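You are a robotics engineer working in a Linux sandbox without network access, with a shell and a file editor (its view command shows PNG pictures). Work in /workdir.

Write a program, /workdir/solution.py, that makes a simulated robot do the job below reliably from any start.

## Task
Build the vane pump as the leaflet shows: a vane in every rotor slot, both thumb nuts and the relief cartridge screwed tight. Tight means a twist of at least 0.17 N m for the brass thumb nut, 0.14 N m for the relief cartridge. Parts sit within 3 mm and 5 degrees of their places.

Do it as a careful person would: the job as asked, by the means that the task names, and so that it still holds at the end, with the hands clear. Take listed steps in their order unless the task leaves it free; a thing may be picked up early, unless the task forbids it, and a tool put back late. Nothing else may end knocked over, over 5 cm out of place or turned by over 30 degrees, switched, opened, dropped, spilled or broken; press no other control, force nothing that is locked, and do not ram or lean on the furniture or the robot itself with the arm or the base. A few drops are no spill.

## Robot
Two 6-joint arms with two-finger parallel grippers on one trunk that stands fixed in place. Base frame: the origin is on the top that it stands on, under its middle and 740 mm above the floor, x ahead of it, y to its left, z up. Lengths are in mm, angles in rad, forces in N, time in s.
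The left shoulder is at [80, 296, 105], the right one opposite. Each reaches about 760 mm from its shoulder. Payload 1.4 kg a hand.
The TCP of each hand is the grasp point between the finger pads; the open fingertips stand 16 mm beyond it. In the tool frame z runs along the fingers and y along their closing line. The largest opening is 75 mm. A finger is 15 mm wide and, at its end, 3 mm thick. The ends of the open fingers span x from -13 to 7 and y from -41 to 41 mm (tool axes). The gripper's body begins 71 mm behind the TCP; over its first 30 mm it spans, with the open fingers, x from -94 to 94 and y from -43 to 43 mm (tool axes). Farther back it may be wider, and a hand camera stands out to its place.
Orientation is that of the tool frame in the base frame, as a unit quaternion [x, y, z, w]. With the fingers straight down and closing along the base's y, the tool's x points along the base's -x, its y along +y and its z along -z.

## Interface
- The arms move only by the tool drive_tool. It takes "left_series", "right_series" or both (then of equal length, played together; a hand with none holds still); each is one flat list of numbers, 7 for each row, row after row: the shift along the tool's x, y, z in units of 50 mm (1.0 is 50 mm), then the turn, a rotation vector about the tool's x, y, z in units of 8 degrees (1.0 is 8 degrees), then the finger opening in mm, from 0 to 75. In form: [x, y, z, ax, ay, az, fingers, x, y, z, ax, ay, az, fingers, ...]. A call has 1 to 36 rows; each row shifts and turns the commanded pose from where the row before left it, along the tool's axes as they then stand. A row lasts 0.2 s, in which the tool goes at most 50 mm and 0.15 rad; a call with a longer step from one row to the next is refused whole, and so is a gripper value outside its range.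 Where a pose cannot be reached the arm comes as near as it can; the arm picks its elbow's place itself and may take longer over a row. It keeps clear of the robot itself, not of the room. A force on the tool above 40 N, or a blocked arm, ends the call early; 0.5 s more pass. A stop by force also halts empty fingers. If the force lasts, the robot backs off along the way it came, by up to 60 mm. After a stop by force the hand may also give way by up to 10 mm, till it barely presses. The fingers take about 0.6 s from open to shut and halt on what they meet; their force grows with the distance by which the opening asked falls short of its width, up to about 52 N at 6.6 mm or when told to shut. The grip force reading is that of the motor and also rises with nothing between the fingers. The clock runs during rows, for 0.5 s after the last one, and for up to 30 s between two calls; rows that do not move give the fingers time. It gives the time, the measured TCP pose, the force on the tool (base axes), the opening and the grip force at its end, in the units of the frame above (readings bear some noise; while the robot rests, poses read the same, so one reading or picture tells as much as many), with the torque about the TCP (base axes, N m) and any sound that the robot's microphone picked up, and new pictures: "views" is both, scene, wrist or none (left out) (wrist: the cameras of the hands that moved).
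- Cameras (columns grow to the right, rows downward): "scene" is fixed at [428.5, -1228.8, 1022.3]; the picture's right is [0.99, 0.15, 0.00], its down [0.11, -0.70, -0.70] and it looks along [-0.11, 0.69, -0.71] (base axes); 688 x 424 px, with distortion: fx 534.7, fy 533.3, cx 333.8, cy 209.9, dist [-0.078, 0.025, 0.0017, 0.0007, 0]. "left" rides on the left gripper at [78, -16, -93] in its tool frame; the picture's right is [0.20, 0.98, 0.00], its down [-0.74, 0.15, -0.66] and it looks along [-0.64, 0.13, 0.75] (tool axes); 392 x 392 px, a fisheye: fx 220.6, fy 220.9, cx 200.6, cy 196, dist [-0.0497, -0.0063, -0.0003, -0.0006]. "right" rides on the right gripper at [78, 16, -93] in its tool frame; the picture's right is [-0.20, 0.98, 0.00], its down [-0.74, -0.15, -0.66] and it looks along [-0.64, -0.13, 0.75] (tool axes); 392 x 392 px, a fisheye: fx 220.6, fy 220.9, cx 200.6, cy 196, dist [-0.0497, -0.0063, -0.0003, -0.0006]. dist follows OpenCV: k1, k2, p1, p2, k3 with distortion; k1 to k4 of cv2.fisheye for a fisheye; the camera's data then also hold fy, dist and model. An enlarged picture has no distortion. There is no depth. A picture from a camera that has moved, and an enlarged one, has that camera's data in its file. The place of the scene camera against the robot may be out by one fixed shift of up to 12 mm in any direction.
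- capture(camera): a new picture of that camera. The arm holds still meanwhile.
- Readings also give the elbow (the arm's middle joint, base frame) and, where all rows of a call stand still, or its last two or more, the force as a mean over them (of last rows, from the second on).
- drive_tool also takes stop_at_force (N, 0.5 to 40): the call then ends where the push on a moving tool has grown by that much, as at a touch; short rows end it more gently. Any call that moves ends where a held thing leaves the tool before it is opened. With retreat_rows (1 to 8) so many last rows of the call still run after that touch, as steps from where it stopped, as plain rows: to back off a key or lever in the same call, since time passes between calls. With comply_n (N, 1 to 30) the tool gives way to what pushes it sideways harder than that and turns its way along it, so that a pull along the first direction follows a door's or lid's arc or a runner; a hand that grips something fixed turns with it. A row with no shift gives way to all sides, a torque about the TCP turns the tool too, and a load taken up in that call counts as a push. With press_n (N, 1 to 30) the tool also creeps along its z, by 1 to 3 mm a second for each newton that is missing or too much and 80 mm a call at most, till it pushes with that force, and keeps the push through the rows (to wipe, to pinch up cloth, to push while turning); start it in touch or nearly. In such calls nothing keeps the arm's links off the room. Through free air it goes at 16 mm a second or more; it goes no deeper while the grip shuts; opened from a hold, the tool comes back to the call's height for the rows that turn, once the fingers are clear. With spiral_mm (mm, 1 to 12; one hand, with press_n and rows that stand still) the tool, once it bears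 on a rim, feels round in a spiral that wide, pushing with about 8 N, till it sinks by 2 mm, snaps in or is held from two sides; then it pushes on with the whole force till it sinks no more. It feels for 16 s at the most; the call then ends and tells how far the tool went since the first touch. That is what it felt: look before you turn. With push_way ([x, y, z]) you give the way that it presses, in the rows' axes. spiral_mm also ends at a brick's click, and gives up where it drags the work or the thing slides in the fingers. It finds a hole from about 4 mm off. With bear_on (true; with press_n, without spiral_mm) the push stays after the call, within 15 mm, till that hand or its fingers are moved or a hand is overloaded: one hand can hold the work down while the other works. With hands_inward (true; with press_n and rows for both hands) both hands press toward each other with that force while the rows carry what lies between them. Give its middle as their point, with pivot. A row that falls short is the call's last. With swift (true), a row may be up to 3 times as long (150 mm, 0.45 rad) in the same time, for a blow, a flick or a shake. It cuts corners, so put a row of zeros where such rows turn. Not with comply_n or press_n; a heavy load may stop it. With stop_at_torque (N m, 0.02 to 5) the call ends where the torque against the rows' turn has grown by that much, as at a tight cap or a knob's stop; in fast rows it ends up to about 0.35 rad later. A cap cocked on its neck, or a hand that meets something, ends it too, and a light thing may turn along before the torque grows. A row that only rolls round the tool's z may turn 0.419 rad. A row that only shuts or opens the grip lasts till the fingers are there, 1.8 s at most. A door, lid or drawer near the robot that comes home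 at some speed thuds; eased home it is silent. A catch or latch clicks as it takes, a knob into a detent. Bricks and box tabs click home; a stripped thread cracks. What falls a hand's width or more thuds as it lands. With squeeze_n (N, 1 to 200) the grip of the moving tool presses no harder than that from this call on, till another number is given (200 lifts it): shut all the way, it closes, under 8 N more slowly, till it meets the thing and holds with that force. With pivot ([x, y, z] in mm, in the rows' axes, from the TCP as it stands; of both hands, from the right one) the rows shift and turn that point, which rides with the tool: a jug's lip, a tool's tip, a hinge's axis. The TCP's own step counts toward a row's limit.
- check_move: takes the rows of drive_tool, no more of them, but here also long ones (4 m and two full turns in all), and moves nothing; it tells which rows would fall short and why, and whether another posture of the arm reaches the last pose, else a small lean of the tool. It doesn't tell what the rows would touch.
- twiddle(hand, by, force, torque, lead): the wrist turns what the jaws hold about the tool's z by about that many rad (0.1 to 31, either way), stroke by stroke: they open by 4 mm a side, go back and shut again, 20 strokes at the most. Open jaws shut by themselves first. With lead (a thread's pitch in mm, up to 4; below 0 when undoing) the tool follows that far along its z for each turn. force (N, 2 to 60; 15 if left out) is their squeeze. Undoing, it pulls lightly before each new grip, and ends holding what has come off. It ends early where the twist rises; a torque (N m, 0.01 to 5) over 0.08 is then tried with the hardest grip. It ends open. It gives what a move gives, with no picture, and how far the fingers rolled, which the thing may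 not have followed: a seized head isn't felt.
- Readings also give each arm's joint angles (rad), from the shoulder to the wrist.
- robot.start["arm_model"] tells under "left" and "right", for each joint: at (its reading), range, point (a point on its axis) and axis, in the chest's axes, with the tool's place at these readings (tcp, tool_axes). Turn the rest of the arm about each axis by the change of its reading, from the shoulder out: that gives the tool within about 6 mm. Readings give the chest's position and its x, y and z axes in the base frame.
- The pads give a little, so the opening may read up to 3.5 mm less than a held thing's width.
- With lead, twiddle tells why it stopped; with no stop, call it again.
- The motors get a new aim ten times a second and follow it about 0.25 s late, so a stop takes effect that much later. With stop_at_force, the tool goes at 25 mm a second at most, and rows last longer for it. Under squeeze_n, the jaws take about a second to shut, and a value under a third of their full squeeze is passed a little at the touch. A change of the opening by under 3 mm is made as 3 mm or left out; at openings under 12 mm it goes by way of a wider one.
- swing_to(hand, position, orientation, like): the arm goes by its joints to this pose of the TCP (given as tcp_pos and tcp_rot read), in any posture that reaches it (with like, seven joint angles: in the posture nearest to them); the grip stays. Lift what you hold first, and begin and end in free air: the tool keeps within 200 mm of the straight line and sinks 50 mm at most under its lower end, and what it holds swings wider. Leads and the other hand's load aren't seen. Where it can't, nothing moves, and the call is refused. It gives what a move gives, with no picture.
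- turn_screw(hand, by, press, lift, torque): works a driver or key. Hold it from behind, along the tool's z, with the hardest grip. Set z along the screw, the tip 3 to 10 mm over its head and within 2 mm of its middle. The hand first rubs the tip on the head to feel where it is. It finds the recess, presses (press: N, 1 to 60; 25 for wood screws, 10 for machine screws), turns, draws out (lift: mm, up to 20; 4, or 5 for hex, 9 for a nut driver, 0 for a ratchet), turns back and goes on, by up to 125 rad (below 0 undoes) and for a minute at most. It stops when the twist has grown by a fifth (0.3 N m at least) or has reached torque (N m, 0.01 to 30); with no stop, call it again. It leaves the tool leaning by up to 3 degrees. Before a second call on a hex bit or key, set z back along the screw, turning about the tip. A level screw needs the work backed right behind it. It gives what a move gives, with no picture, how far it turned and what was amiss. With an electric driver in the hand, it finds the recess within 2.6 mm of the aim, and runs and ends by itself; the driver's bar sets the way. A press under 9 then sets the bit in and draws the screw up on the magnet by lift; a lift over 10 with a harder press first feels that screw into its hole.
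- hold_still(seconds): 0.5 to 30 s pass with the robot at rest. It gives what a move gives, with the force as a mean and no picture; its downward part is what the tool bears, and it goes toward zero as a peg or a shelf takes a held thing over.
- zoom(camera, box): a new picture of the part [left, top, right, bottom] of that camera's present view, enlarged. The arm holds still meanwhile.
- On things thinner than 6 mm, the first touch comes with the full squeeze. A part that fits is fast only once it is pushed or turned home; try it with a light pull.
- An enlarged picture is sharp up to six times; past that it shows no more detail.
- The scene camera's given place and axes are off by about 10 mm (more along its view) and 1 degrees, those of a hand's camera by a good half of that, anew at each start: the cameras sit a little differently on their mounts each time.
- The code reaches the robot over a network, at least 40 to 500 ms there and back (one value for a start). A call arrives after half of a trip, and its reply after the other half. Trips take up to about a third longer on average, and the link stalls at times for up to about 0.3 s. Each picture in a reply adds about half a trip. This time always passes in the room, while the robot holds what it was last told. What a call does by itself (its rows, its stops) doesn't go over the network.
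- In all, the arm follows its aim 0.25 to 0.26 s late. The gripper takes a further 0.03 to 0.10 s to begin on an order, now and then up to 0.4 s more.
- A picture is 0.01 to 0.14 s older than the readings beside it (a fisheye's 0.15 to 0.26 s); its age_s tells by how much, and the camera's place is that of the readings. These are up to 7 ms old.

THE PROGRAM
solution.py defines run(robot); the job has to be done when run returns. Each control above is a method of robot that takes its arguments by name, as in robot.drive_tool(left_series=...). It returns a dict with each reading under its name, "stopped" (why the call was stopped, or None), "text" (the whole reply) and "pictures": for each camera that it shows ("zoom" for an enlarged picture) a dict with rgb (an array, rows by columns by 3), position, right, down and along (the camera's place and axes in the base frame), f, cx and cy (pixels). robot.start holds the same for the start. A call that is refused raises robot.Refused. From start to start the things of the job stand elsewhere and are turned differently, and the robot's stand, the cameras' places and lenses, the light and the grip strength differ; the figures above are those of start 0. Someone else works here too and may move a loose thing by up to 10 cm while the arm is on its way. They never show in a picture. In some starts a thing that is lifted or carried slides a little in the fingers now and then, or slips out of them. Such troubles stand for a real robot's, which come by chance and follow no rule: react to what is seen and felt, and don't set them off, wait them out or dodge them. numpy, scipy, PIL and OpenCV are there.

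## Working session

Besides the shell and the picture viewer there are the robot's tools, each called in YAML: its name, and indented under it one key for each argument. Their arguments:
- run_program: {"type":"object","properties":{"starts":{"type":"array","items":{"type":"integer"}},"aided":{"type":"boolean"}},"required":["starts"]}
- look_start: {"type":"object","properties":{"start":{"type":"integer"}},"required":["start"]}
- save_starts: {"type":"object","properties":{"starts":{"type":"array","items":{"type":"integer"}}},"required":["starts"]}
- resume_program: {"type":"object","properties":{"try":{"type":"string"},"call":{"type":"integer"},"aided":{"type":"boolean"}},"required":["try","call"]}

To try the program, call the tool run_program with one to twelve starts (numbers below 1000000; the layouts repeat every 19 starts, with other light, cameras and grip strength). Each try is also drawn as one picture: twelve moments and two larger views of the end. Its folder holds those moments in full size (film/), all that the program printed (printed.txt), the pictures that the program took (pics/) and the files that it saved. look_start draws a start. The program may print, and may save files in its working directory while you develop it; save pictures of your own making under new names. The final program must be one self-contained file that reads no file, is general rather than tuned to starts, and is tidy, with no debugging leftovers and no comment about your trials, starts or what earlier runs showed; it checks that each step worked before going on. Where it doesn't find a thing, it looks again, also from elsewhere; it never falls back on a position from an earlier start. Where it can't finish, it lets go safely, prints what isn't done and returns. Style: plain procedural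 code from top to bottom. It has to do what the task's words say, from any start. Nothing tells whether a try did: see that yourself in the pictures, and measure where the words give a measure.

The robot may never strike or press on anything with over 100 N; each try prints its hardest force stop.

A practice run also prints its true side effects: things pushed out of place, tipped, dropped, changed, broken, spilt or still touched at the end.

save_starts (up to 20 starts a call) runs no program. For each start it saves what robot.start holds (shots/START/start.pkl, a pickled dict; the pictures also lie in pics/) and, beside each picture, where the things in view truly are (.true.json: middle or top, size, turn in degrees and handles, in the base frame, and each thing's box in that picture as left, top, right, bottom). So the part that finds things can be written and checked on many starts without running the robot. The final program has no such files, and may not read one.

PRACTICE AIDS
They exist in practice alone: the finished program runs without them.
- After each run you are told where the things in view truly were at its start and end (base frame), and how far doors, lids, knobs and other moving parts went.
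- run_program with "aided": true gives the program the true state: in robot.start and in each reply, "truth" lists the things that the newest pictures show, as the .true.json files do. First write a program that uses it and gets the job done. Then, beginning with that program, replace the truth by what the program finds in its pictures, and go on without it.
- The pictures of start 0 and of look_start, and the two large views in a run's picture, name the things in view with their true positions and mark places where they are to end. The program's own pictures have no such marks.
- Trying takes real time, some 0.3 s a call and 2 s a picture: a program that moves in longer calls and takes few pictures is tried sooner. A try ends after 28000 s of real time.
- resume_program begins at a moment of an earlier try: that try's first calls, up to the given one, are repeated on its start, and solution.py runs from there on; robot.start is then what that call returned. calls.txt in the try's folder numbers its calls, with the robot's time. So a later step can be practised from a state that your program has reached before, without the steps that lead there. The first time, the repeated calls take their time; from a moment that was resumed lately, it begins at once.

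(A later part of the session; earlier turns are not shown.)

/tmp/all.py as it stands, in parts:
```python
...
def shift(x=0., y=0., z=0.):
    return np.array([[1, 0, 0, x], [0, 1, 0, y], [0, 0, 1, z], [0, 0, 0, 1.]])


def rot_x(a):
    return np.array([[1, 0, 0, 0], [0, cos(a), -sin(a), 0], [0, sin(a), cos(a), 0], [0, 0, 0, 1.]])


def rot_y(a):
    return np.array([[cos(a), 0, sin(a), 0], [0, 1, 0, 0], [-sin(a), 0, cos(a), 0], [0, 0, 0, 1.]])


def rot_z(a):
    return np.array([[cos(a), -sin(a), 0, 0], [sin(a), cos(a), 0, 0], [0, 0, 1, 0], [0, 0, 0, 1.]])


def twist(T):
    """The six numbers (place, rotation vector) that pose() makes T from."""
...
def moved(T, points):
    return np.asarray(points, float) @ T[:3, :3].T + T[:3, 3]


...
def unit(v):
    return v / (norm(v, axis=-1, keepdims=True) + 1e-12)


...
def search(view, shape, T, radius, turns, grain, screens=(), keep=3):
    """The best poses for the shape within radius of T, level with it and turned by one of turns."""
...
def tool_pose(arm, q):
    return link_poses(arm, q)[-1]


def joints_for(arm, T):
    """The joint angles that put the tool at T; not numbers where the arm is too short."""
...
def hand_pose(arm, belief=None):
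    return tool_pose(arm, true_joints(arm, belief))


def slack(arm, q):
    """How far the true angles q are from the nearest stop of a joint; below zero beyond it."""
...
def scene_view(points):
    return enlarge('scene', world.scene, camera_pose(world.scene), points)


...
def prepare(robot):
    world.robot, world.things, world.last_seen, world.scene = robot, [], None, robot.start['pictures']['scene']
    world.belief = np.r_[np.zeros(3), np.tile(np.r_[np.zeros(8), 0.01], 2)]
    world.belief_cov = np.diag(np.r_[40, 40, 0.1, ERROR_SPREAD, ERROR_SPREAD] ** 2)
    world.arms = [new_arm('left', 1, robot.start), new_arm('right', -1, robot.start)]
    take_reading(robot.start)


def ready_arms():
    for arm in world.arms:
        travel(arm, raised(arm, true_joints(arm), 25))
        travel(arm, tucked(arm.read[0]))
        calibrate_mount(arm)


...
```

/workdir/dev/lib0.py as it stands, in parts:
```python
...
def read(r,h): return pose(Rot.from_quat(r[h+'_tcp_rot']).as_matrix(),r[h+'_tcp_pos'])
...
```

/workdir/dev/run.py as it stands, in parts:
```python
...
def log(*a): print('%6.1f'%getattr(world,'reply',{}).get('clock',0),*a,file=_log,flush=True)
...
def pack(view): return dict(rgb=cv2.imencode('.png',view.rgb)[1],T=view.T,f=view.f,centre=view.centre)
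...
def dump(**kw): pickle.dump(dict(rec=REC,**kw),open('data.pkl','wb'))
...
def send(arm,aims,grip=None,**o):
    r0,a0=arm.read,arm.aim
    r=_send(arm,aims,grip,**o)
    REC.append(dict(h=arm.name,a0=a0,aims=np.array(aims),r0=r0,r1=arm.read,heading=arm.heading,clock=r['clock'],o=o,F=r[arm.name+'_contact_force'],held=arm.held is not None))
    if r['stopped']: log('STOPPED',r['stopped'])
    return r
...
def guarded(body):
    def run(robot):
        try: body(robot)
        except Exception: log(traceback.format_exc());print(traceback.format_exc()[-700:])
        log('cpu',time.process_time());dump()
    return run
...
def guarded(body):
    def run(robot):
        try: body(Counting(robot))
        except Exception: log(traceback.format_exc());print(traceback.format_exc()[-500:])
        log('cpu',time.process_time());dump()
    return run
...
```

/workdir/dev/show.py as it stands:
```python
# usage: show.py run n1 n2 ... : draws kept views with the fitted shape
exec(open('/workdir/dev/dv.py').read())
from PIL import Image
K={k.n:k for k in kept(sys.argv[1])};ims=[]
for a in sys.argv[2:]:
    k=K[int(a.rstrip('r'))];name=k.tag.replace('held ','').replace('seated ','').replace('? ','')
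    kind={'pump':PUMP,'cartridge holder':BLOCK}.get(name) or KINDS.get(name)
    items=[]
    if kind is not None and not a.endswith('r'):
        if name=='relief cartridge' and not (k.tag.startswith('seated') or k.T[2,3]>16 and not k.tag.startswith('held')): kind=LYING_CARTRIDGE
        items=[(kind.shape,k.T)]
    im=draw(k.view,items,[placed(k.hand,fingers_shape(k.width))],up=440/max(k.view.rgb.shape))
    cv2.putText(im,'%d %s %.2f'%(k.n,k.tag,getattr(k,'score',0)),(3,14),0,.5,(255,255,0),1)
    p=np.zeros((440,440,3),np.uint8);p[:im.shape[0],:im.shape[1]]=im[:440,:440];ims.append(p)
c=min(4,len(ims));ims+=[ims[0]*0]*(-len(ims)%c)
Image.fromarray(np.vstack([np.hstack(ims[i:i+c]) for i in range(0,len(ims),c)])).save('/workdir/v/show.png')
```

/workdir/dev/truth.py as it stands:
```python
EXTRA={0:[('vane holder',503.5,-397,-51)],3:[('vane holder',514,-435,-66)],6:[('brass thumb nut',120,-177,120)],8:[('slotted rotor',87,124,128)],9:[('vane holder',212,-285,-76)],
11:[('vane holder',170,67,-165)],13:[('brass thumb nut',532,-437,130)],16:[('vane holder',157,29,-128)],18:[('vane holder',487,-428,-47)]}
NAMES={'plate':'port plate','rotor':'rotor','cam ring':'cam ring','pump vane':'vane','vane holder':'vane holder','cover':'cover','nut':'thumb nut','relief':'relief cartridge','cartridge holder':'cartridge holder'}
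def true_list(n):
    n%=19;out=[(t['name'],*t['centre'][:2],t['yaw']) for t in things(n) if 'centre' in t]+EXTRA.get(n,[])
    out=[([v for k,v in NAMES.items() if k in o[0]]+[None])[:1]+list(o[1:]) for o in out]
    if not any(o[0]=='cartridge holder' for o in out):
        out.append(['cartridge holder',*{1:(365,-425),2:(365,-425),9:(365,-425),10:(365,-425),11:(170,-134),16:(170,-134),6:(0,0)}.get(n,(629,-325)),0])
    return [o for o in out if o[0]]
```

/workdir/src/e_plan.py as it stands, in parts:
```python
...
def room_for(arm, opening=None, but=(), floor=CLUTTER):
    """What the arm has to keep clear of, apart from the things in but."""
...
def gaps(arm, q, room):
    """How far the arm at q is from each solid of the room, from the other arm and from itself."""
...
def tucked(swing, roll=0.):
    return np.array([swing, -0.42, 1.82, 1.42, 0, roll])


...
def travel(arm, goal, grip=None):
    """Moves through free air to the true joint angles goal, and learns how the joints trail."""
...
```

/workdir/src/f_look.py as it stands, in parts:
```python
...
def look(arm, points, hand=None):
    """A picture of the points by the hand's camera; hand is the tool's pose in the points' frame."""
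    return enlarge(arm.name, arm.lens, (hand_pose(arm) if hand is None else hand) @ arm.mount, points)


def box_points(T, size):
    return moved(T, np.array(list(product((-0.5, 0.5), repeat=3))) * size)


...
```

```bash
cd /workdir; cat src/i_job.py src/j_screw.py src/k_run.py
```

```text
# ---------------------------------------------------------------- fetching parts

def loose(kind):
    return [thing for thing in things_of(kind) if not thing.fitted]


def make_way(arm):
    """Parks the other arm, and lets this one learn its errors if it hasn't yet."""
    park(other_arm(arm))
    if arm.doubt > 10:
        calibrate_arm(arm)


def look_for(kind):
    """The loose things of this kind. If none is known, it looks where a thing was last lost, and then all round."""
    for arm, all_round in product((world.main, world.helper), (False, True)):
        if not loose(kind):
            make_way(arm)
            if all_round:
                survey(arm, [kind])
            elif world.last_seen is not None and go_to_view(arm, world.last_seen, 330):
                spot_things(arm)
    if not loose(kind):
        raise Trouble('the %s is nowhere to be seen' % kind.name)
    return loose(kind)


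def approach(arm, thing):
    """Makes sure where the thing and its neighbours are before the hand comes near. Tells whether it could."""
    if thing.seen_by is arm and thing.doubt < 4:
        return True
    make_way(arm)
    if not go_to_view(arm, thing.T[:3, 3], 230):
        return False
    if not sight_thing(arm, thing, 25 + thing.doubt, 0.2):
        if norm((hand_pose(arm) @ arm.mount - thing.T)[:3, 3]) > 370:
            return False
        lose(thing)
        raise Trouble('the %s is not where it was' % thing.kind.name)
    for other in world.things[2:]:
        if other.doubt > 4 and other.holder is None and norm((other.T - thing.T)[:2, 3]) < 90 + other.kind.radius:
            sight_thing(arm, other, 15 + other.doubt, 0.2)
    return True


def onward_grasps(thing, holder, seats):
    """The grasps by which the main arm can bring the thing onto one of the holder's seats."""
    seats, grasps = [holder.T @ S for S in seats], grasps_of(thing.kind, (0,) if thing.kind is NUT else TILTS)
    return [put for grasp in grasps for put in islice(puts(world.main, thing, seats, thing.kind.entry + 12, [grasp]), 1)]


def plan_relay(mover, thing, onward, makeshift):
    """How the mover is to take the thing and set it down, so that the main arm can use one of the grasps onward."""
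    grasps = list(islice(takes(mover, thing, thing.T, grasps_of(thing.kind, TILTS, makeshift)), 8))
    plans = []
    for seats in free_seats(world.main, thing) if grasps else ():
        for put in islice(puts(mover, thing, seats, 30, grasps, 8), 24):
            for take in islice(takes(world.main, thing, put.seat, onward), 1):
                plans.append(Record(price=put.price + take.price + 0.6 * (mover is world.helper), mover=mover, put=put))
        if len(plans) > 20:
            break
    return min(plans, key=lambda plan: plan.price, default=None)


def relay(thing, onward):
    """Has one of the arms move the thing to where the main arm can take it by one of the grasps onward."""
    for makeshift in (False, True):
        for arm in world.arms:
            park(arm)
        plans = [plan_relay(mover, thing, onward, makeshift) for mover in world.arms]
        for mover in [plan.mover for plan in sorted(filter(None, plans), key=lambda plan: plan.price)]:
            approach(mover, thing.holder or thing)
            plan = plan_relay(mover, thing, onward, makeshift)
            if plan:
                note('relay', thing.kind.name, mover.name, 'tilt', 180 - tilt_of(plan.put.G) / DEG, plan.put.width, joints_for(mover, thing.T @ plan.put.G), plan.put.seat[:3, 3])
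                pick(mover, thing, plan.put)
                set_down(mover, plan.put.seat)
                return make_way(world.main)
    if thing.seen_by is world.helper or not approach(world.helper, thing.holder or thing):
        raise Trouble('no arm can fetch the ' + thing.kind.name)


def fetch(thing, holder, seats):
    """Gets the thing into the main hand, by a grasp that serves for one of the holder's seats."""
    arm = world.main
    make_way(arm)
    onward = onward_grasps(thing, holder, seats)
    for _ in range(4):
        if thing.seen_by is not world.helper or any(takes(arm, thing, thing.T, onward)):
            approach(arm, thing.holder or thing)
        for take in takes(arm, thing, thing.T, onward):
            note('plan', thing.kind.name, 'tilt', 180 - tilt_of(take.G) / DEG, joints_for(arm, thing.T @ take.G), joints_for(arm, take.seat @ take.G))
            make_way(arm)
            return pick(arm, thing, take)
        relay(thing, onward)
    raise Trouble('the %s does not come within reach' % thing.kind.name)


# ---------------------------------------------------------------- fitting parts

def fitted(kind):
    return [thing for thing in things_of(kind) if thing.fitted]


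def fitted_at(kind, S):
    return next((thing for thing in fitted(kind) if norm((thing.seat - S)[:2, 3]) < 5), None)


def height_on_seat(thing):
    """Measures how high over its seat the thing sits. It is lost if it isn't there."""
    arm, kind = world.main, thing.kind
    seat = sight_seat(arm, thing.holder, thing.seat)
    view = look(arm, np.r_[points_of(thing, 4), points_of(thing, 4) + kind.entry * UP])
    starts = [shift(0, 0, h) @ seat @ spin for h in np.arange(0, kind.entry + 2, 2.5) for spin in kind.spins]
    found = best_fit([(view, kind.shape, screens_for(arm, thing))], starts, (1.5, 0.7, 2, 0.02, 0.02, 0.03))
    note('seated ' + kind.name, arm, view, found, seat)
    if found.score < 0.28 or kind is VANE and not vane_shows(view, found.T):
        lose(thing)
        raise Trouble('the %s is not on its seat' % kind.name)
    thing.T, thing.rest = found.T, None
    return (inv(seat) @ found.T)[2, 3]


def leave_on_seat():
    """Lets the held thing go and checks that it sits on its seat. If it sits too high, it counts as loose."""
    thing = world.main.held
    let_go(world.main, 22 + thing.kind.entry / 2)
    thing.kind, thing.seat = thing.kind.upright or thing.kind, thing.seat @ thing.kind.turned
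    height = height_on_seat(thing)
    if height > thing.kind.proud:
        thing.holder = None
        raise Trouble('the %s has stuck %.0f mm over its seat' % (thing.kind.name, height))
    thing.fitted = True


def fit_part(thing, holder, seats):
    """Fetches the thing and puts it on one of the holder's seats."""
    arm, kind = world.main, thing.kind
    seats = [S @ inv(kind.turned) for S in seats]
    fetch(thing, holder, seats)
    for _ in range(6):
        put = next(puts(arm, thing, [holder.T @ S for S in seats], kind.entry + 12, [present_grasp(arm)], -1), None)
        if put is None:
            raise Trouble('the %s cannot be fitted as it sits in the fingers' % kind.name)
        S = min(seats, key=lambda S: norm(holder.T @ S - put.seat))
        carry_over(arm, put.seat, kind.entry + 12)
        if insert(arm, holder, S, kind.entry, kind.drop):
            return leave_on_seat()
        if kind is ROTOR:  # its square bore fits the shaft only at every second slot
            seats = [S @ rot_z(a) for a in (-PI / 4, PI / 4)]
    raise Trouble('the %s does not go into its place' % kind.name)


def stack(kind, height):
    """Puts a part on the pump at that height, over the studs or the shaft."""
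    if not fitted(kind):
        fit_part(look_for(kind)[0], world.pump, [shift(0, 0, height) @ rot_z(a) for a in np.arange(0, 6, kind.period)])


def loose_vanes():
    """The vanes that are still to be fitted."""
    if not loose(VANE):
        holder = look_for(HOLDER)[0]
        holder.doubt = max(holder.doubt, 5)
        for arm in (world.main, world.helper):
            if not loose(VANE) and approach(arm, holder):
                count_vanes(arm, holder)
    if not loose(VANE):
        raise Trouble('no more vanes are to be seen')
    return loose(VANE)


def fit_vane(number):
    """Puts a vane into one of the rotor's empty slots, so that the others stay easy to fill."""
    if len(fitted(VANE)) >= number:
        return
    rotor, vanes = fitted(ROTOR)[0], loose_vanes()
    vanes = [vane for vane in vanes if vane.rest is None] or vanes
    slots = [[S, S @ rot_z(PI)] for S in IN_SLOT if not fitted_at(VANE, S)]
    slots = [seats for seats in slots if vanes[0].rest is not None or norm((seats[0] - vanes[0].seat)[:2, 3]) < 5]
    make_way(world.main)
    onward = [onward_grasps(vanes[0], rotor, seats) for seats in slots]
    best = [[next(takes(world.main, vane, vane.T, grasps), None) for grasps in onward] for vane in vanes]
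    prices = np.array([[take.price if take else 99 for take in row] for row in best])
    i, j = min(zip(*linear_sum_assignment(prices)), key=lambda pair: prices[pair])
    fit_part(vanes[i], rotor, slots[j])


# ---------------------------------------------------------------- screwing
# The hand stands upright over the thing and turns it in strokes; its yaw falls as it tightens.

def hand_at(thing, yaw, sink=0.):
    G = grasps_of(thing.kind, (0,))[0].G if thing.in_hand is None else inv(thing.in_hand)
    return shift(*thing.T[:3, 3] - sink * UP) @ rot_z(yaw) @ G


def stroke_yaws(arm, thing):
    """The yaws of the longest stroke for which the open hand has room."""
    room = room_for(arm, opening_for(thing.kind.width, 7), [thing], 0)
    best, run = [], []
    for yaw in np.arange(4 * PI, 0, -0.12):
        q = joints_for(arm, hand_at(thing, yaw))
        run = run + [yaw] if slack(arm, q) > 0.03 and gaps(arm, q, room).min() > 2 else []
        best = max(best, run, key=len)
    if len(best) < 10:
        raise Trouble('the hand has no room to turn the ' + thing.kind.name)
    return np.array(best)


def turn_through(arm, thing, yaws, sink=0., **options):
    return follow(arm, [joints_for(arm, hand_at(thing, yaw, sink)) for yaw in yaws], **options)


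def yaws_passed(arm, thing, yaws):
    now = yaw_of(hand_pose(arm) @ inv(hand_at(thing, 0)))
    return int(abs(wrap(yaws - now)).argmin())


def run_down(arm, thing, yaws):
    """Makes a stroke. Tells whether the thing came to bear."""
    near = (inv(thing.holder.T @ thing.seat) @ thing.T)[2, 3] < 2.8
    try:
        turn_through(arm, thing, yaws, 1.5, **{'stop_at_torque': 0.1} if near else {})
    except Trouble as trouble:
        note('stroke stopped', trouble, world.reply[arm.name + '_ft_torque'])
        return True
    note('stroke', near, (inv(thing.holder.T @ thing.seat) @ thing.T)[2, 3], world.reply[arm.name + '_ft_torque'], world.reply[arm.name + '_contact_force'])
    return world.reply[arm.name + '_ft_torque'][2] > 0.2


def open_round(arm, thing):
    send(arm, [arm.read + arm.bias])
    set_grip(arm, opening_for(thing.kind.width, 7))
    anchor(arm)


def turn_back(arm, thing, yaws, first):
    """Turns the open hand to the yaw number first, and centres it on the thing."""
    now = yaws_passed(arm, thing, yaws)
    turn_through(arm, thing, [*yaws[first:now][::-1], *yaws[now:first], yaws[first], yaws[first]])
    sight_or_lose(arm, thing, 4)
    settle(arm, joints_for(arm, hand_at(thing, yaws[first])), (0, 0, 14), (1.5, 1.3, 0.035, 0.2), 4)


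def close_on(arm, thing, squeeze):
    send(arm, [arm.aim], 0, squeeze_n=squeeze)
    if abs(arm.width - thing.kind.width + 1) > 3:
        raise Trouble('the fingers did not close on the ' + thing.kind.name)


def twist_felt(arm, thing, yaw):
    return turn_through(arm, thing, [yaw] * 2)[arm.name + '_ft_torque'][2]


def tighten(arm, thing, yaw):
    """Turns on by small steps with the hardest grip. Returns the twist that was reached, less the joint's friction."""
    friction = min(np.mean([twist_felt(arm, thing, yaw - step) for step in (0.04, 0.07, 0.1)]), 0.1)
    close_on(arm, thing, 200)
    felt, most = [], 0
    for step in np.arange(0.13, 0.9, 0.035):
        felt.append(twist_felt(arm, thing, yaw - step) - friction)
        most = max(most, sum(felt[-3:]) / 3)
        if most > 2 * thing.kind.tight:
            break
    note('tighten', friction, np.array(felt))
    return most


def screw_home(arm, thing, yaws):
    """With the open hand round the thing, runs it down and tightens it."""
    rolls = [abs(joints_for(arm, hand_at(thing, yaw))[5] - 0.4) for yaw in yaws[:-8]]
    easy, bears = int(np.argmin(rolls)), False
    for _ in range(int(60 / np.ptp(yaws)) + 4):
        turn_back(arm, thing, yaws, easy if bears else 0)
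        if bears:
            tight, bears = tighten(arm, thing, yaws[easy]) > 1.4 * thing.kind.tight, False
        else:
            close_on(arm, thing, 30)
            tight, bears = False, run_down(arm, thing, yaws[1:])
        open_round(arm, thing)
        if tight:
            return
    raise Trouble('the %s does not get tight' % thing.kind.name)


def screw_tight(thing):
    """Screws a thing that stands on its thread down to its seat."""
    arm = world.main
    make_way(arm)
    thing.T = thing.holder.T @ thing.seat
    yaws = stroke_yaws(arm, thing)
    travel(arm, joints_for(arm, hand_at(thing, yaws[0], -35)), opening_for(thing.kind.width, 7))
    height_on_seat(thing)
    line(arm, hand_at(thing, yaws[0]), 6)
    screw_home(arm, thing, yaws)
    lift(arm, 30)
    if height_on_seat(thing) > 2.5:
        raise Trouble('the %s has not gone all the way down' % thing.kind.name)


def start_nut(S):
    """Sets a nut on its stud and turns it till a pull shows that the thread has caught."""
    arm, pump = world.main, world.pump
    nut = min(look_for(NUT), key=lambda nut: norm(nut.T[:3, 3] - arm.base))
    fetch(nut, pump, [S @ rot_z(a) for a in NUT.turns])
    for _ in range(4):
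        nut.T = pump.T @ S
        yaws = stroke_yaws(arm, nut)
        start = S @ rot_z(yaws[0] - yaw_of(pump.T))
        carry_over(arm, pump.T @ start, NUT.entry + 12)
        seat = offer(arm, pump, start, NUT.entry)
        nut.T = shift(0, 0, height_over(arm, seat)) @ seat
        turn_through(arm, nut, yaws[1:], 1.5)
        before = height_over(arm, seat)
        dip(arm, -7)
        note('pulled', before, height_over(arm, seat))
        if height_over(arm, seat) < before + 2.5 and holds(arm):
            return leave_on_seat()
        lift(arm, 10)
    raise Trouble('the thread of the thumb nut does not catch')


def fit_nut(x):
    S = shift(x, 0, COVER_TOP)
    if not fitted_at(NUT, S):
        start_nut(S)
    screw_tight(fitted_at(NUT, S))


def fit_cartridge():
    if not fitted(CARTRIDGE):
        seats = [shift(PORT_X, 0, PORT_FOOT) @ rot_z(k * PI / 8) for k in range(16)]
        fit_part(look_for(CARTRIDGE)[0], world.pump, seats)
    screw_tight(fitted(CARTRIDGE)[0])


# ---------------------------------------------------------------- the job

def look_round():
    """Finds the pump, chooses the arm that builds it, and finds the parts."""
    if not world.things:
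        find_pump_and_leaflet()
    world.main, world.helper = sorted(world.arms, key=lambda arm: norm(arm.base - world.pump.T[:3, 3]))
    make_way(world.main)
    sight_leaflet(world.main)
    kinds = [kind for kind, *_ in SOUGHT]
    for arm in (world.main, world.helper):
        if any(map(missing, kinds)):
            make_way(arm)
            survey(arm, kinds)


def free_hand(arm):
    """After trouble: empties the hand without dropping anything, and draws it clear."""
    anchor(arm)
    thing = arm.held
    if thing is None:
        if arm.grip == 0:
            set_grip(arm, arm.width + 14)
        if hand_pose(arm)[2, 3] < 140:
            lift(arm, 35)
        return
    if thing.holder is not None and holds(arm):
        seat = thing.holder.T @ thing.seat
        lower_to(arm, seat, thing.kind.entry + 12)
        if height_over(arm, seat) > thing.kind.entry + 4:
            thing.holder = None
    if thing.holder is not None and thing.holder.kind is not HOLDER:
        leave_on_seat()
    elif holds(arm):
        put_back(arm)
    else:
        lose(release(arm))
        lift(arm, 35)


def attempt(step, *arguments):
    """Does a step, and does it again after trouble. Tells whether it worked."""
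    for again in range(7):
        try:
            for arm in world.arms if again else ():
                free_hand(arm)
            step(*arguments)
            return True
        except (Trouble, world.robot.Refused, ValueError) as trouble:
            note('TROUBLE', trouble)
            print('Trouble: %s.' % trouble)
    return False


def withdraw():
    for arm in world.arms:
        free_hand(arm)
    for arm in world.arms:
        park(arm)


STEPS = [('getting the arms ready', ready_arms), ('finding the parts', look_round),
         ('port plate', stack, PLATE, BODY_TOP), ('rotor', stack, ROTOR, PLATE_TOP), ('cam ring', stack, RING, PLATE_TOP),
         *[('vane %d' % number, fit_vane, number) for number in range(1, 9)], ('cover', stack, COVER, RING_TOP),
         ('first thumb nut', fit_nut, -STUD_X), ('second thumb nut', fit_nut, STUD_X), ('relief cartridge', fit_cartridge)]


def run(robot):
    prepare(robot)
    to_do = list(STEPS)
    while to_do and attempt(*to_do[0][1:]):
        to_do.pop(0)
    attempt(withdraw)
    print('Not done: %s.' % ', '.join(name for name, *_ in to_do) if to_do else 'The pump is built.')
```

```bash
cd /workdir; cat dev/t29.py; cat solution.py; cat dev/dv.py; cat dev/multi.sh dev/tr.sh; ls dev; ls runs | tail -20; du -sh runs
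```

```text
exec(open('/workdir/dev/t21.py').read().split("if __name__")[0])
setup(8);arm=world.arms[1];L=world.arms[0];world.things=[]
for q in ([1.481,0.71,1.052,1.259,-0.01,-1.153],[1.47,0.71,1.093,1.216,-0.002,-1.169],[1.409,0.838,0.996,1.277,-0.022,-0.909],[1.412,0.832,0.99,1.28,-0.026,-0.899]):
    F=link_poses(arm,np.array(q));print('elbow',F[2][:3,3],'pitch',F[3][:3,3],'yaw',F[4][:3,3],'tcp',F[6][:3,3],'cam',(F[6]@arm.mount)[:3,3],'-x',-F[6][:3,0],gaps(arm,np.array(q),room_for(arm,75,(),0)))
exec(open('/workdir/dev/run.py').read())
run=guarded(_run)
# development helpers: loads the source modules into one namespace
import sys,glob,pickle,time
sys.path.insert(0,'/workdir')
for _f in sorted(glob.glob('/workdir/src/*.py')): exec(compile(open(_f).read(),_f,'exec'),globals())
from mont import mont
from scipy.spatial.transform import Rotation as Rot
import types;_m=types.ModuleType('recmod');_m.Record=Record;Record.__module__='recmod';sys.modules['recmod']=_m
np.set_printoptions(precision=2,suppress=True,linewidth=200)
def cam0(c):
    T=np.eye(4);T[:3,:3]=Rot.from_matrix(np.c_[c['right'],c['down'],c['along']]).as_matrix();T[:3,3]=c['position'];return T
def rd(r,h):
    T=np.eye(4);T[:3,:3]=Rot.from_quat(r[h+'_tcp_rot']).as_matrix();T[:3,3]=r[h+'_tcp_pos'];return T
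def V(s): return make_view(s['pic'],cam0(s['pic']))
def draw(view,items,screens=(),up=2,crop=None):
    im=cv2.resize(view.rgb,None,fx=up,fy=up,interpolation=cv2.INTER_CUBIC)
    for k,(shape,T) in enumerate(items):
        rows=seen_edges(view.T[:3,3],shape,T,screens)
        for u in project(view,moved(T,rows[:,:3])):
            u=(u+0.5)*up-0.5
            if 0<=u[0]<im.shape[1]-1 and 0<=u[1]<im.shape[0]-1:
                im[int(u[1]):int(u[1])+2,int(u[0]):int(u[0])+2]=[(255,0,255),(255,255,0),(0,255,255)][k%3]
    return im
def rect(view,T,half,z,grain):
    v=Record(rgb=view.rgb,T=inv(T)@view.T,f=view.f,centre=view.centre)
    return top_view(v,np.zeros(2),half,z,grain)[0]
def load(n): return pickle.load(open(f'/workdir/runs/{n}/data.pkl','rb'))
def truthT(t):
    return pose([t['centre'][0],t['centre'][1],t['foot_top_z'][0]],(0,0,t['yaw']*DEG))

def fitdims(build,P,free,obs,spread=(5,5,8,.1,.1,.1),widths=(3,2,1.5,1.2,1,.8,.7,.7,.6,.6),sig=1.0,verbose=True):
    """obs: list of Record(views,T,screens,[arg],[spread],[anchor]); build(P,arg)->shape"""
    P=dict(P);P0=dict(P);n=len(free)
    for w in widths:
        cache={}
        def shapes(arg):
            if arg not in cache:
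                s=build(P,arg);ds=[]
                for k in free:
                    Q=dict(P);Q[k]+=1e-3;e=build(Q,arg).edges
                    ds.append((cKDTree(np.c_[e[:,:3],abs(unit(e[:,3:6]))]),e))
                cache[arg]=(s,ds)
            return cache[arg]
        data=[]
        for o in obs:
            terms=[]
            for v in o.views:
                s,ds=shapes(getattr(v,'arg',getattr(o,'arg',None)))
                rows=seen_edges(v.T[:3,3],s,o.T,o.screens)
                rows=rows[in_picture(v,project(v,moved(o.T,rows[:,:3])))]
                if not len(rows): continue
                p=pair_edges(v,rows,o.T,3*w+1)
                K=[]
                for tree,e in ds:
                    dist,j=tree.query(np.c_[rows[:,:3],abs(unit(rows[:,3:6]))])
                    K.append(((e[j,:3]-rows[:,:3])*p.J[:,:3]).sum(1)/1e-3*(dist<0.05))
                p.K=np.array(K).reshape(n,len(rows)).T;terms.append(p)
            data.append(terms)
        dP=np.zeros(n);steps=[np.zeros(6) for o in obs]
        for _ in range(8):
            A=np.eye(n)/sig**2;b=-np.array([P[k]-P0[k] for k in free])/sig**2;keep=[]
            for o,terms,x in zip(obs,data,steps):
                pr=np.diag(1/np.array(getattr(o,'spread',spread),float)**2)
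                H=pr.copy();B=np.zeros((6,n));g=np.zeros(6);fo=0;L=1e-6
                if hasattr(o,'anchor'): g=g-pr@twist(inv(o.anchor)@o.T)
                for p in terms:
                    J,K=p.J,p.K;mv=J@x+K@dP;wt=pair_weights(p,mv,w)/w**2/5
                    fo+=pair_weights(p,mv,.6).sum();L+=p.length.sum()
                    W=np.bincount(p.row,wt,len(J));y=np.bincount(p.row,wt*p.offset,len(J))
                    H+=(J.T*W)@J;B+=(J.T*W)@K;g+=J.T@y;A+=(K.T*W)@K;b+=K.T@y
                o.score=fo/L;Hi=inv(H)
                A-=B.T@Hi@B;b-=B.T@Hi@g;keep.append((Hi,B,g))
            dP=np.linalg.solve(A,b);steps=[Hi@(g-B@dP) for Hi,B,g in keep]
        for k,x in zip(free,dP): P[k]+=x
        for o,x in zip(obs,steps): o.T=o.T@pose(x[:3],x[3:])
    if verbose: print('score %.3f'%np.mean([o.score for o in obs]),' '.join('%s=%.2f(%.2f)'%(k,P[k],s) for k,s in zip(free,np.sqrt(np.diag(inv(A))))))
    return P
def cloud(obs,z,box,grain,fold=False):
    """edge points of all views, back-projected on the level z of the shape; box=(x0,x1,y0,y1)"""
    W=int((box[1]-box[0])/grain);H=int((box[3]-box[2])/grain);acc=np.zeros((H,W),np.float32)
    for o in obs:
        for v in o.views:
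            e=picture_edges(v);C=inv(o.T)@v.T
            d=np.c_[(e.uv-v.centre)/v.f,np.ones(len(e.uv))]@C[:3,:3].T
            p=C[:2,3]+d[:,:2]*(z-C[2,3])/d[:,2:]
            if fold: p=abs(p)
            i=((p[:,0]-box[0])/grain).astype(int);j=((box[3]-p[:,1])/grain).astype(int)
            k=(i>=0)&(i<W)&(j>=0)&(j<H);np.add.at(acc,(j[k],i[k]),e.clear[k])
    acc=cv2.GaussianBlur(acc,(0,0),1.0);g=255-(np.clip(acc/np.percentile(acc,99.7),0,1)**.7*255).astype(np.uint8)
    im=np.dstack([g]*3).copy()
    for x in range(int(np.ceil(box[0])),int(box[1])+1):
        i=min(int((x-box[0])/grain),W-1)
        if x%5==0: im[::3,i]=(255,0,0);cv2.putText(im,str(x),(i+2,12),0,.4,(0,0,255))
        else: im[::12,i]=(0,160,255)
    for y in range(int(np.ceil(box[2])),int(box[3])+1):
        j=min(int((box[3]-y)/grain),H-1)
        if y%5==0: im[j,::3]=(255,0,0);cv2.putText(im,str(y),(2,j-2),0,.4,(0,0,255))
        else: im[j,::12]=(0,160,255)
    return im
import json
def startview(n,cam='scene',scale=1.0):
    st=pickle.load(open(f'/workdir/shots/{n}/start.pkl','rb'));c=st['pictures'][cam]
    K=np.array([[c['f'],0,c['cx']],[0,c['fy'],c['cy']],[0,0,1]]);H,W=c['rgb'].shape[:2]
    f=c['f']*scale*(1 if cam=='scene' else .7);N=np.array([[f,0,W*scale/2],[0,f,H*scale/2],[0,0,1]]);sz=(int(W*scale),int(H*scale))
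    m=(cv2.initUndistortRectifyMap if cam=='scene' else cv2.fisheye.initUndistortRectifyMap)(K,np.array(c['dist'],float),np.eye(3),N,sz,cv2.CV_32FC1)
    return make_view(dict(rgb=cv2.remap(c['rgb'],*m,cv2.INTER_CUBIC),f=f,cx=N[0,2],cy=N[1,2]),cam0(c))
def things(n):
    out={}
    for f in glob.glob(f'/workdir/shots/{n}/pics/*.true.json'):
        for t in json.load(open(f))['things']: out[(t['name'],tuple(t.get('centre',t.get('top',[]))))]=t
    return list(out.values())
def kept(run):
    out=[]
    with open(glob.glob(f'/workdir/runs/{run}/keep.pkl')[0] if '/' not in run else run+'/keep.pkl','rb') as f:
        while True:
            try: d=pickle.load(f)
            except EOFError: break
            v=d['view'];d['view']=Record(rgb=cv2.imdecode(v['rgb'],1),T=v['T'],f=v['f'],centre=v['centre'],edges=None);out.append(Record(**d))
    return out
KINDS={k.name:k for k in (PUMP,LEAFLET,HOLDER,PLATE,ROTOR,RING,VANE,COVER,NUT,CARTRIDGE)}
def dt(A,B): return twist(inv(A)@B)*[1,1,1,57.3,57.3,57.3]
#!/bin/bash
# multi.sh "run a b c d" "run a b c d" ... : one row for each
i=0; for a in "$@"; do python dev/show.py $a; cp v/show.png v/row$i.png; i=$((i+1)); done
python - $i <<'P'
import sys;from PIL import Image;import numpy as np
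R=[np.array(Image.open(f'/workdir/v/row{i}.png')) for i in range(int(sys.argv[1]))];W=max(r.shape[1] for r in R)
Image.fromarray(np.vstack([np.pad(r,((0,0),(0,W-r.shape[1]),(0,0))) for r in R])).save('/workdir/v/a.png')
P
#!/bin/bash
# tr.sh run [before] [max] : log lines before the troubles
grep -v "? \|wide\|CHECKP" runs/$1/log.txt | grep -B${2:-8} -A1 -m${3:-2} TROUBLE | cut -c1-175
__pycache__
cart.pkl
dv.py
fing.pkl
fing2.pkl
kin.pkl
leaf.pkl
lib0.py
multi.sh
nut.pkl
ortho.py
pl.pkl
pumpobs.pkl
pumpobs2.pkl
pumpobs3.pkl
pumpobs4.pkl
rec.py
run.py
show.py
t1.py
t10.py
t11.py
t12.py
t13.py
t14.py
t15.py
t16.py
t17.py
t18.py
t19.py
t2.py
t20.py
t21.py
t22.py
t23.py
t24.py
t25.py
t26.py
t27.py
t28.py
t29.py
t3.py
t4.py
t5.py
t6.py
t7.py
t8.py
t9.py
tr.sh
truth.py
021_start28
021_start30
021_start32
021_start35
021_start37
022_start2
022_start4
023_start4
024_start38
024_start39
024_start40
024_start41
024_start43
024_start45
024_start46
024_start47
024_start48
024_start49
024_start50
024_start51
2.6G	runs
```

```bash
cd /workdir; cat dev/t21.py; df -h /workdir | tail -1; grep CHECKP runs/024_start45/log.txt | head -4
cat > solution.py <<'E'
exec(open('/workdir/dev/run.py').read())
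def rows_to(arm,goal,n=12):
    rows=[];T=tool_pose(arm,arm.aim)
    for k in range(1,n+1):
        U=tool_pose(arm,arm.aim+(goal-arm.aim)*k/n);d=twist(inv(T)@U);rows+=[*d[:3]/50,*d[3:]/(8*DEG),arm.grip];T=U
    return {arm.name+'_series':[float(x) for x in rows]}
def body(robot):
    prepare(robot);ready_arms()
    L,R=world.arms
    travel(L,tucked(0.5));travel(R,tucked(0.6))
    for q in ([1.481,0.71,1.052,1.259,-0.01,-1.153],[1.6,0.71,1.052,1.259,-0.01,-1.153],[1.6,0.838,0.996,1.277,-0.022,-0.909],[1.8,0.4,1.6,1.1,0,0],[2.0,0,1.8,1.3,0,0]):
        r=robot.check_move(**rows_to(R,np.array(q),30));log(q,{k:v for k,v in r.items() if k!='pictures'})
    # photographs of the right hand
    travel(R,joints_for(R,shift(330,-130,170)@DOWN),75)
    H=hand_pose(R);mid=moved(H,(-30,0,-60));rng=np.random.default_rng(0);out=[]
    room=room_for(L);room.other=room.other
    for roll in (0,PI/2,-PI/2):
        travel(R,joints_for(R,shift(330,-130,190)@rot_z(roll)@DOWN),75)
        H=hand_pose(R);mid=moved(H,(-30,0,-60));room=room_for(L)
        best=None
        for _ in range(6000):
            q=rng.uniform(LOWEST+.05,HIGHEST-.05);q[0]=rng.uniform(-2,0.5)
            C=tool_pose(L,q)@L.mount;d=mid-C[:3,3]
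            c=abs(norm(d)-300)/100+3*norm(unit(d)-[0,-1,0])+3*max(0,0.9-unit(d)@unit(C[:3,2]-0.2*C[:3,1]))*3
            if (best is None or c<best[0]) and C[2,3]>150 and gaps(L,q,room).min()>15 and tool_pose(L,q)[2,3]>150: best=(c,q)
        log(best)
        travel(L,best[1])
        for op in (75,30):
            send(R,[R.aim]*3,op)
            v=look(L,box_points(H@shift(-10,0,-70),(190,140,190)));out.append((pack(v),hand_pose(R),R.width,R.mount))
        v=scene_view(box_points(H@shift(-10,0,-70),(190,140,190)));out.append((pack(v),hand_pose(R),R.width,R.mount))
        travel(L,tucked(0.5))
    pickle.dump(out,open('hand.pkl','wb'))
run=guarded(body)
E
```

```text
exec(open('/workdir/dev/dv.py').read())
exec(open('/workdir/dev/truth.py').read())
PL=pickle.load(open('/workdir/dev/pl.pkl','rb'))
PL[7]=(pose((322,-180,0),(0,0,-45*DEG)),pose((523,-108,0),(0,0,-36*DEG)))
PL[16]=PL[11]
def tl(G): return round(180-tilt_of(G)/DEG)
KN={k.name:k for k,*_ in SOUGHT}
def setup(n):
    st=pickle.load(open(f'/workdir/shots/{n}/start.pkl','rb'))
    world.things=[];world.belief=np.zeros(21);world.arms=[new_arm('left',1,st),new_arm('right',-1,st)];take_reading(st)
    for a in world.arms: a.read=a.aim=tucked(a.side*.5);a.play*=0
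    P=levelled(PL[n][0]);world.pump=new_thing(PUMP,P,0);world.leaflet=new_thing(LEAFLET,levelled(PL[n][1]),10)
    world.main,world.helper=sorted(world.arms,key=lambda a:norm(a.base-P[:3,3]))
    for name,x,y,yaw in true_list(n):
        if name=='vane': continue
        k=KN[name];T=pose((x,y,k.rest),(0,0,yaw*DEG))
        if k is LYING_CARTRIDGE: T=T@rot_z(PI)@shift(12)
        t=new_thing(k,T,1)
        if k is HOLDER:
            for S in IN_POCKET:
                v=new_thing(VANE,T@S,0);v.holder,v.seat=t,S
def go(thing,holder,seats,out):
    arm=world.main
    seats=[S@inv(thing.kind.turned) for S in seats]
    onward=onward_grasps(thing,holder,seats)
    c=next(takes(arm,thing,thing.T,onward),None);nm=thing.kind.name.split()[-1][:4]
    if c is None:
        for ms in (False,True):
            r=min(filter(None,[plan_relay(m,thing,onward,ms) for m in world.arms]),key=lambda p:p.price,default=None)
            if r: break
        if r is None: out.append(nm+':NONE%s'%thing.T[:2,3]);thing.fitted=True;return
        c=next(takes(arm,thing,r.put.seat,onward))
        out.append('%s:%s%s%d>%d'%(nm,r.mover.name[0].upper(),'*w%d*'%r.put.width if ms else '',tl(r.put.G),tl(c.G)))
    else: out.append('%s:%d'%(nm if thing.kind is not VANE else 'v',tl(c.G)))
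    S=inv(holder.T)@c.seat@thing.kind.turned
    thing.kind=thing.kind.upright or thing.kind
    thing.T=holder.T@S;thing.fitted=True;thing.doubt=0;thing.holder=holder;thing.seat=S
    if thing.kind.tight:
        try: out[-1]+='(%.1f)'%np.ptp(stroke_yaws(arm,thing))
        except Trouble: out[-1]+='(NOROOM)'
if __name__=='__main__':
  for n in ([int(a) for a in sys.argv[1:]] or sorted(PL)):
    setup(n);t0=time.time();out=[];pump=world.pump
    for k,h in ((PLATE,BODY_TOP),(ROTOR,PLATE_TOP),(RING,PLATE_TOP)):
        go(loose(k)[0],pump,[shift(0,0,h)@rot_z(a) for a in np.arange(0,6,k.period)],out)
    rotor=things_of(ROTOR)[0]
    while loose(VANE):
        vanes=loose(VANE);slots=[[S,S@rot_z(PI)] for S in IN_SLOT if not any(v.holder is rotor and norm((v.seat-S)[:2,3])<5 for v in fitted(VANE))]
        onward=[onward_grasps(vanes[0],rotor,s) for s in slots]
        best=[[next(takes(world.main,v,v.T,g),None) for g in onward] for v in vanes]
        prices=np.array([[t.price if t else 99 for t in row] for row in best])
        i,j=min(zip(*linear_sum_assignment(prices)),key=lambda p:prices[p])
        go(vanes[i],rotor,slots[j],out)
    go(loose(COVER)[0],pump,[shift(0,0,RING_TOP)@rot_z(a) for a in (0,PI)],out)
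    for x,t in zip((-40,40),loose(NUT)): go(t,pump,[shift(x,0,COVER_TOP)@rot_z(a*PI/6) for a in range(12)],out)
    go(loose(CARTRIDGE)[0],pump,[shift(PORT_X,0,PORT_FOOT)@rot_z(a*PI/8) for a in range(16)],out)
    print(n,' '.join(out),'%.0fs'%(time.time()-t0),flush=True)
/dev/vda        252G  4.5G   77G   6% /
   0.0 CHECKPOINT s0 call 0
  16.1 CHECKPOINT s1 call 14
  98.5 CHECKPOINT s2 call 54
 142.5 CHECKPOINT s3 call 92
```

run_program:
  starts: [8]

```text
start 8: the program ran to its end; ended at 28 s after 24 calls; force stops 0; side effects: none; picture: runs/025_start8/film.png
truly, at the start (base frame, mm): bronze port plate middle [241.0, -266.0, 4.0], turned -114.0 degrees; cam ring middle [422.0, -19.0, 12.0], turned 36.0 degrees; pump vane middle [433.0, -247.0, 16.0], turned 53.0 degrees; pump vane middle [465.0, -271.0, 16.0], turned 53.0 degrees; pump vane middle [497.0, -295.0, 16.0], turned 53.0 degrees; pump vane middle [529.0, -319.0, 16.0], turned 53.0 degrees; pump vane middle [457.0, -215.0, 16.0], turned 53.0 degrees; pump vane middle [489.0, -239.0, 16.0], turned 53.0 degrees; pump vane middle [521.0, -263.0, 16.0], turned 53.0 degrees; pump vane middle [553.0, -287.0, 16.0], turned 53.0 degrees; clear pump cover middle [201.0, 19.0, 6.0], turned 25.0 degrees; brass thumb nut middle [316.0, -455.0, 7.0], turned -163.0 degrees; brass thumb nut middle [402.0, -300.0, 7.0], turned -160.0 degrees; relief cartridge middle [706.0, -328.0, 13.0], turned -133.0 degrees; vane holder middle [493.0, -267.0, 6.0], turned -37.0 degrees; cartridge holder middle [629.0, -325.0, 9.0], turned -45.0 degrees
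truly, at the end (base frame, mm): bronze port plate middle [241.0, -266.0, 4.0], turned -114.0 degrees; cam ring middle [422.0, -19.0, 12.0], turned 36.0 degrees; slotted rotor middle [87.0, 124.0, 12.0], turned 128.0 degrees; pump vane middle [433.0, -247.0, 16.0], turned 53.0 degrees; pump vane middle [465.0, -271.0, 16.0], turned 53.0 degrees; pump vane middle [497.0, -295.0, 16.0], turned 53.0 degrees; pump vane middle [529.0, -319.0, 16.0], turned 53.0 degrees; pump vane middle [457.0, -215.0, 16.0], turned 53.0 degrees; pump vane middle [489.0, -239.0, 16.0], turned 53.0 degrees; pump vane middle [521.0, -263.0, 16.0], turned 53.0 degrees; pump vane middle [553.0, -287.0, 16.0], turned 53.0 degrees; clear pump cover middle [201.0, 19.0, 6.0], turned 25.0 degrees; brass thumb nut middle [316.0, -455.0, 7.0], turned -163.0 degrees; brass thumb nut middle [402.0, -300.0, 7.0], turned -160.0 degrees; relief cartridge middle [706.0, -328.0, 13.0], turned -133.0 degrees; vane holder middle [493.0, -267.0, 6.0], turned -37.0 degrees
Traceback (most recent call last):
  File "<string>", line 75, in run
  File "solution.py", line 14, in body
    travel(R,joints_for(R,shift(330,-130,170)@DOWN),75)
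    ~~~~~~^^^^^^^^^^^^^^^^^^^^^^^^^^^^^^^^^^^^^^^^^^^^^
  File "/workdir/src/e_plan.py", line 186, in travel
    raise Trouble('the %s arm fell short' % arm.name)
<run_path>.Trouble: the right arm fell short
```

```bash
cd /workdir; cut -c1-900 runs/025_start8/log.txt | head -30; tail -5 runs/025_start8/calls.txt | cut -c1-200
```

```text
  22.4 [1.481, 0.71, 1.052, 1.259, -0.01, -1.153] {'stopped': None, 'text': 'every row is in reach', 'every row is in reach': ''}
  22.4 [1.6, 0.71, 1.052, 1.259, -0.01, -1.153] {'stopped': None, 'text': 'right hand would fall short: row 30 (row 30: the arm would meet the other arm; short by 12.0 mm and 0.0 rad; no clear posture reaches the last pose from here; it does with the tool turned by [0.087, 0.244, 0.035] rad about the base axes)', 'right hand would fall short': 'row 30 (row 30: the arm would meet the other arm; short by 12.0 mm and 0.0 rad; no clear posture reaches the last pose from here; it does with the tool turned by [0.087, 0.244, 0.035] rad about the base axes)'}
  22.4 [1.6, 0.838, 0.996, 1.277, -0.022, -0.909] {'stopped': None, 'text': 'right hand would fall short: row 29, 30 (row 29: the arm would meet the other arm; short by 13.0 mm and 0.0 rad; no clear posture reaches the last pose from here; it does with the tool turned by [0.209, 0.175, 0.017] rad about the base axes)', 'right hand would fall short': 'row 29, 30 (row 29: the arm would meet the other arm; short by 13.0 mm and 0.0 rad; no clear posture reaches the last pose from here; it does with the tool turned by [0.209, 0.175, 0.017] rad about the base axes)'}
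  22.4 [1.8, 0.4, 1.6, 1.1, 0, 0] {'stopped': None, 'text': "right hand would fall short: row 24, 25, 26, 27, 28, 29, 30 (row 24: the arm would meet the robot's body; short by 12.0 mm and 0.035 rad; no clear posture reaches the last pose from here)", 'right hand would fall short': "row 24, 25, 26, 27, 28, 29, 30 (row 24: the arm would meet the robot's body; short by 12.0 mm and 0.035 rad; no clear posture reaches the last pose from here)"}
  22.4 [2.0, 0, 1.8, 1.3, 0, 0] {'stopped': None, 'text': "right hand would fall short: row 23, 24, 25, 26, 27, 28, 29, 30 (row 23: the arm would meet the robot's body; short by 11.0 mm and 0.052 rad; no clear posture reaches the last pose from here; it does with the tool turned by [0.471, 0.209, 0.0] rad about the base axes)", 'right hand would fall short': "row 23, 24, 25, 26, 27, 28, 29, 30 (row 23: the arm would meet the robot's body; short by 11.0 mm and 0.052 rad; no clear posture reaches the last pose from here; it does with the tool turned by [0.471, 0.209, 0.0] rad about the base axes)"}
  28.3 Traceback (most recent call last):
  File "<string>", line 75, in run
  File "solution.py", line 14, in body
    travel(R,joints_for(R,shift(330,-130,170)@DOWN),75)
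    ~~~~~~^^^^^^^^^^^^^^^^^^^^^^^^^^^^^^^^^^^^^^^^^^^^^
  File "/workdir/src/e_plan.py", line 186, in travel
    raise Trouble('the %s arm fell short' % arm.name)
<run_path>.Trouble: the right arm fell short

  28.3 cpu 2.331970963
20 23.0 s check_move
21 23.2 s check_move
22 26.3 s drive_tool
23 27.1 s swing_to
24 28.3 s hold_still
```

View /workdir/runs/025_start8/film.png

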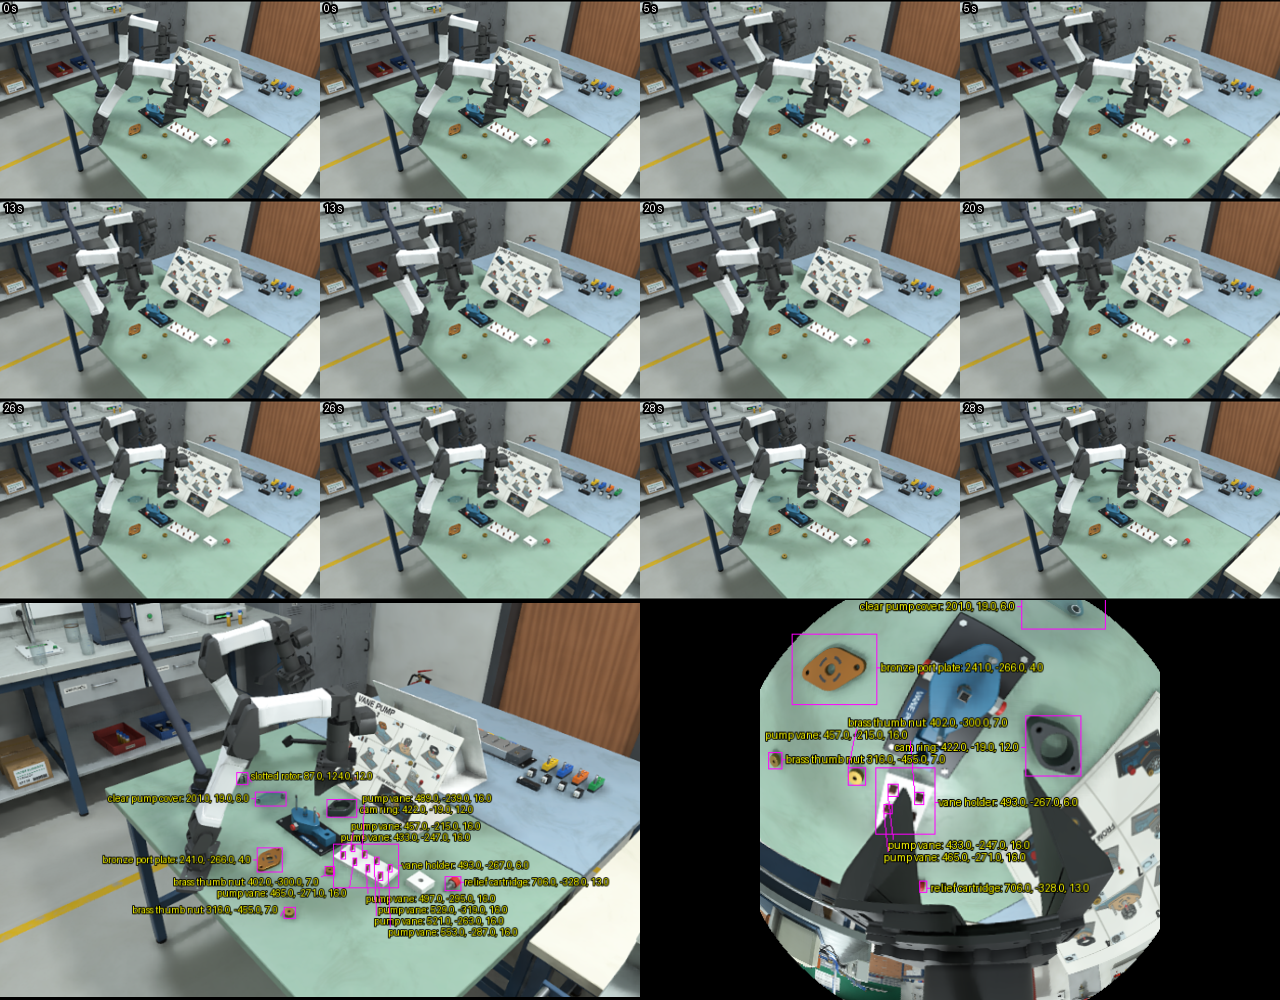

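```bash
cd /workdir; cat > solution.py <<'E'
exec(open('/workdir/dev/run.py').read())
import re
def rows_via(arm,qs):
    rows=[];T=tool_pose(arm,arm.aim)
    for q in qs:
        U=tool_pose(arm,q);d=twist(inv(T)@U);rows+=[*d[:3]/50,*d[3:]/(8*DEG),arm.grip];T=U
    return {arm.name+'_series':[float(x) for x in rows]}
def first_bad(robot,arm,qs):
    t=robot.check_move(**rows_via(arm,qs))['text']
    m=re.search(r'\(row (\d+): ([^;]*);',t)
    return (int(m[1])-1,m[2]) if m else (None,t)
def body(robot):
    prepare(robot);ready_arms()
    L,R=world.arms
    travel(L,tucked(0.5));travel(R,tucked(0.3))
    rng=np.random.default_rng(1);res=[]
    for n in range(150):
        while True:
            r=rng.uniform(200,600);T=shift(*R.base[:2])@shift(r,0,rng.uniform(20,110))@rot_y(-rng.choice([0,0,0.2,0.4,0.6]))@rot_x(rng.choice([0,0,0,.3,-.3]))@rot_z(rng.uniform(-2,2))@DOWN
            q=joints_for(R,T)
            if slack(R,q)>0.03: break
        at=lambda s: np.r_[s,q[1:]]
        lead=list(np.linspace(R.aim,at(0.3),9)[1:]);sw=np.linspace(0.4,2.2,28)
        try:
            k,why=first_bad(robot,R,lead+[at(s) for s in sw])
            if k is None or k<9: log(n,k,why,q);continue
            sw=np.r_[np.linspace(0.4,sw[k-9]-0.06,12),np.linspace(sw[k-9]-0.05,sw[k-8]+0.005,16)]
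            k,why=first_bad(robot,R,lead+[at(s) for s in sw])
            if k is not None: res.append((at(sw[k-8]),why))
        except robot.Refused as e: log(n,e)
    pickle.dump((res,L.read,R.mount),open('probe.pkl','wb'))
    out=[]
    for roll in (0,PI/2,-PI/2):
        travel(R,joints_for(R,shift(250,-60,125)@rot_z(roll+0.3)@DOWN),75)
        H=hand_pose(R);mid=moved(H,(-30,0,-60));room=room_for(L)
        best=None
        for _ in range(6000):
            q=rng.uniform(LOWEST+.05,HIGHEST-.05);q[0]=rng.uniform(-2,0.5)
            C=tool_pose(L,q)@L.mount;d=mid-C[:3,3]
            c=abs(norm(d)-300)/100+3*norm(unit(d)-[0.3,-0.95,0])+3*max(0,0.9-unit(d)@unit(C[:3,2]-0.2*C[:3,1]))*3
            if (best is None or c<best[0]) and C[2,3]>120 and gaps(L,q,room).min()>15 and tool_pose(L,q)[2,3]>100 and tool_pose(L,q)[0,3]<380: best=(c,q)
        log(best)
        travel(L,best[1])
        for op in (75,30):
            send(R,[R.aim]*3,op)
            v=look(L,box_points(H@shift(-10,0,-70),(190,140,190)));out.append((pack(v),hand_pose(R),R.width,R.mount))
        v=scene_view(box_points(H@shift(-10,0,-70),(190,140,190)));out.append((pack(v),hand_pose(R),R.width,R.mount))
        pickle.dump(out,open('hand.pkl','wb'))
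        travel(L,tucked(0.5))
run=guarded(body)
E
```

```text
(no output)
```

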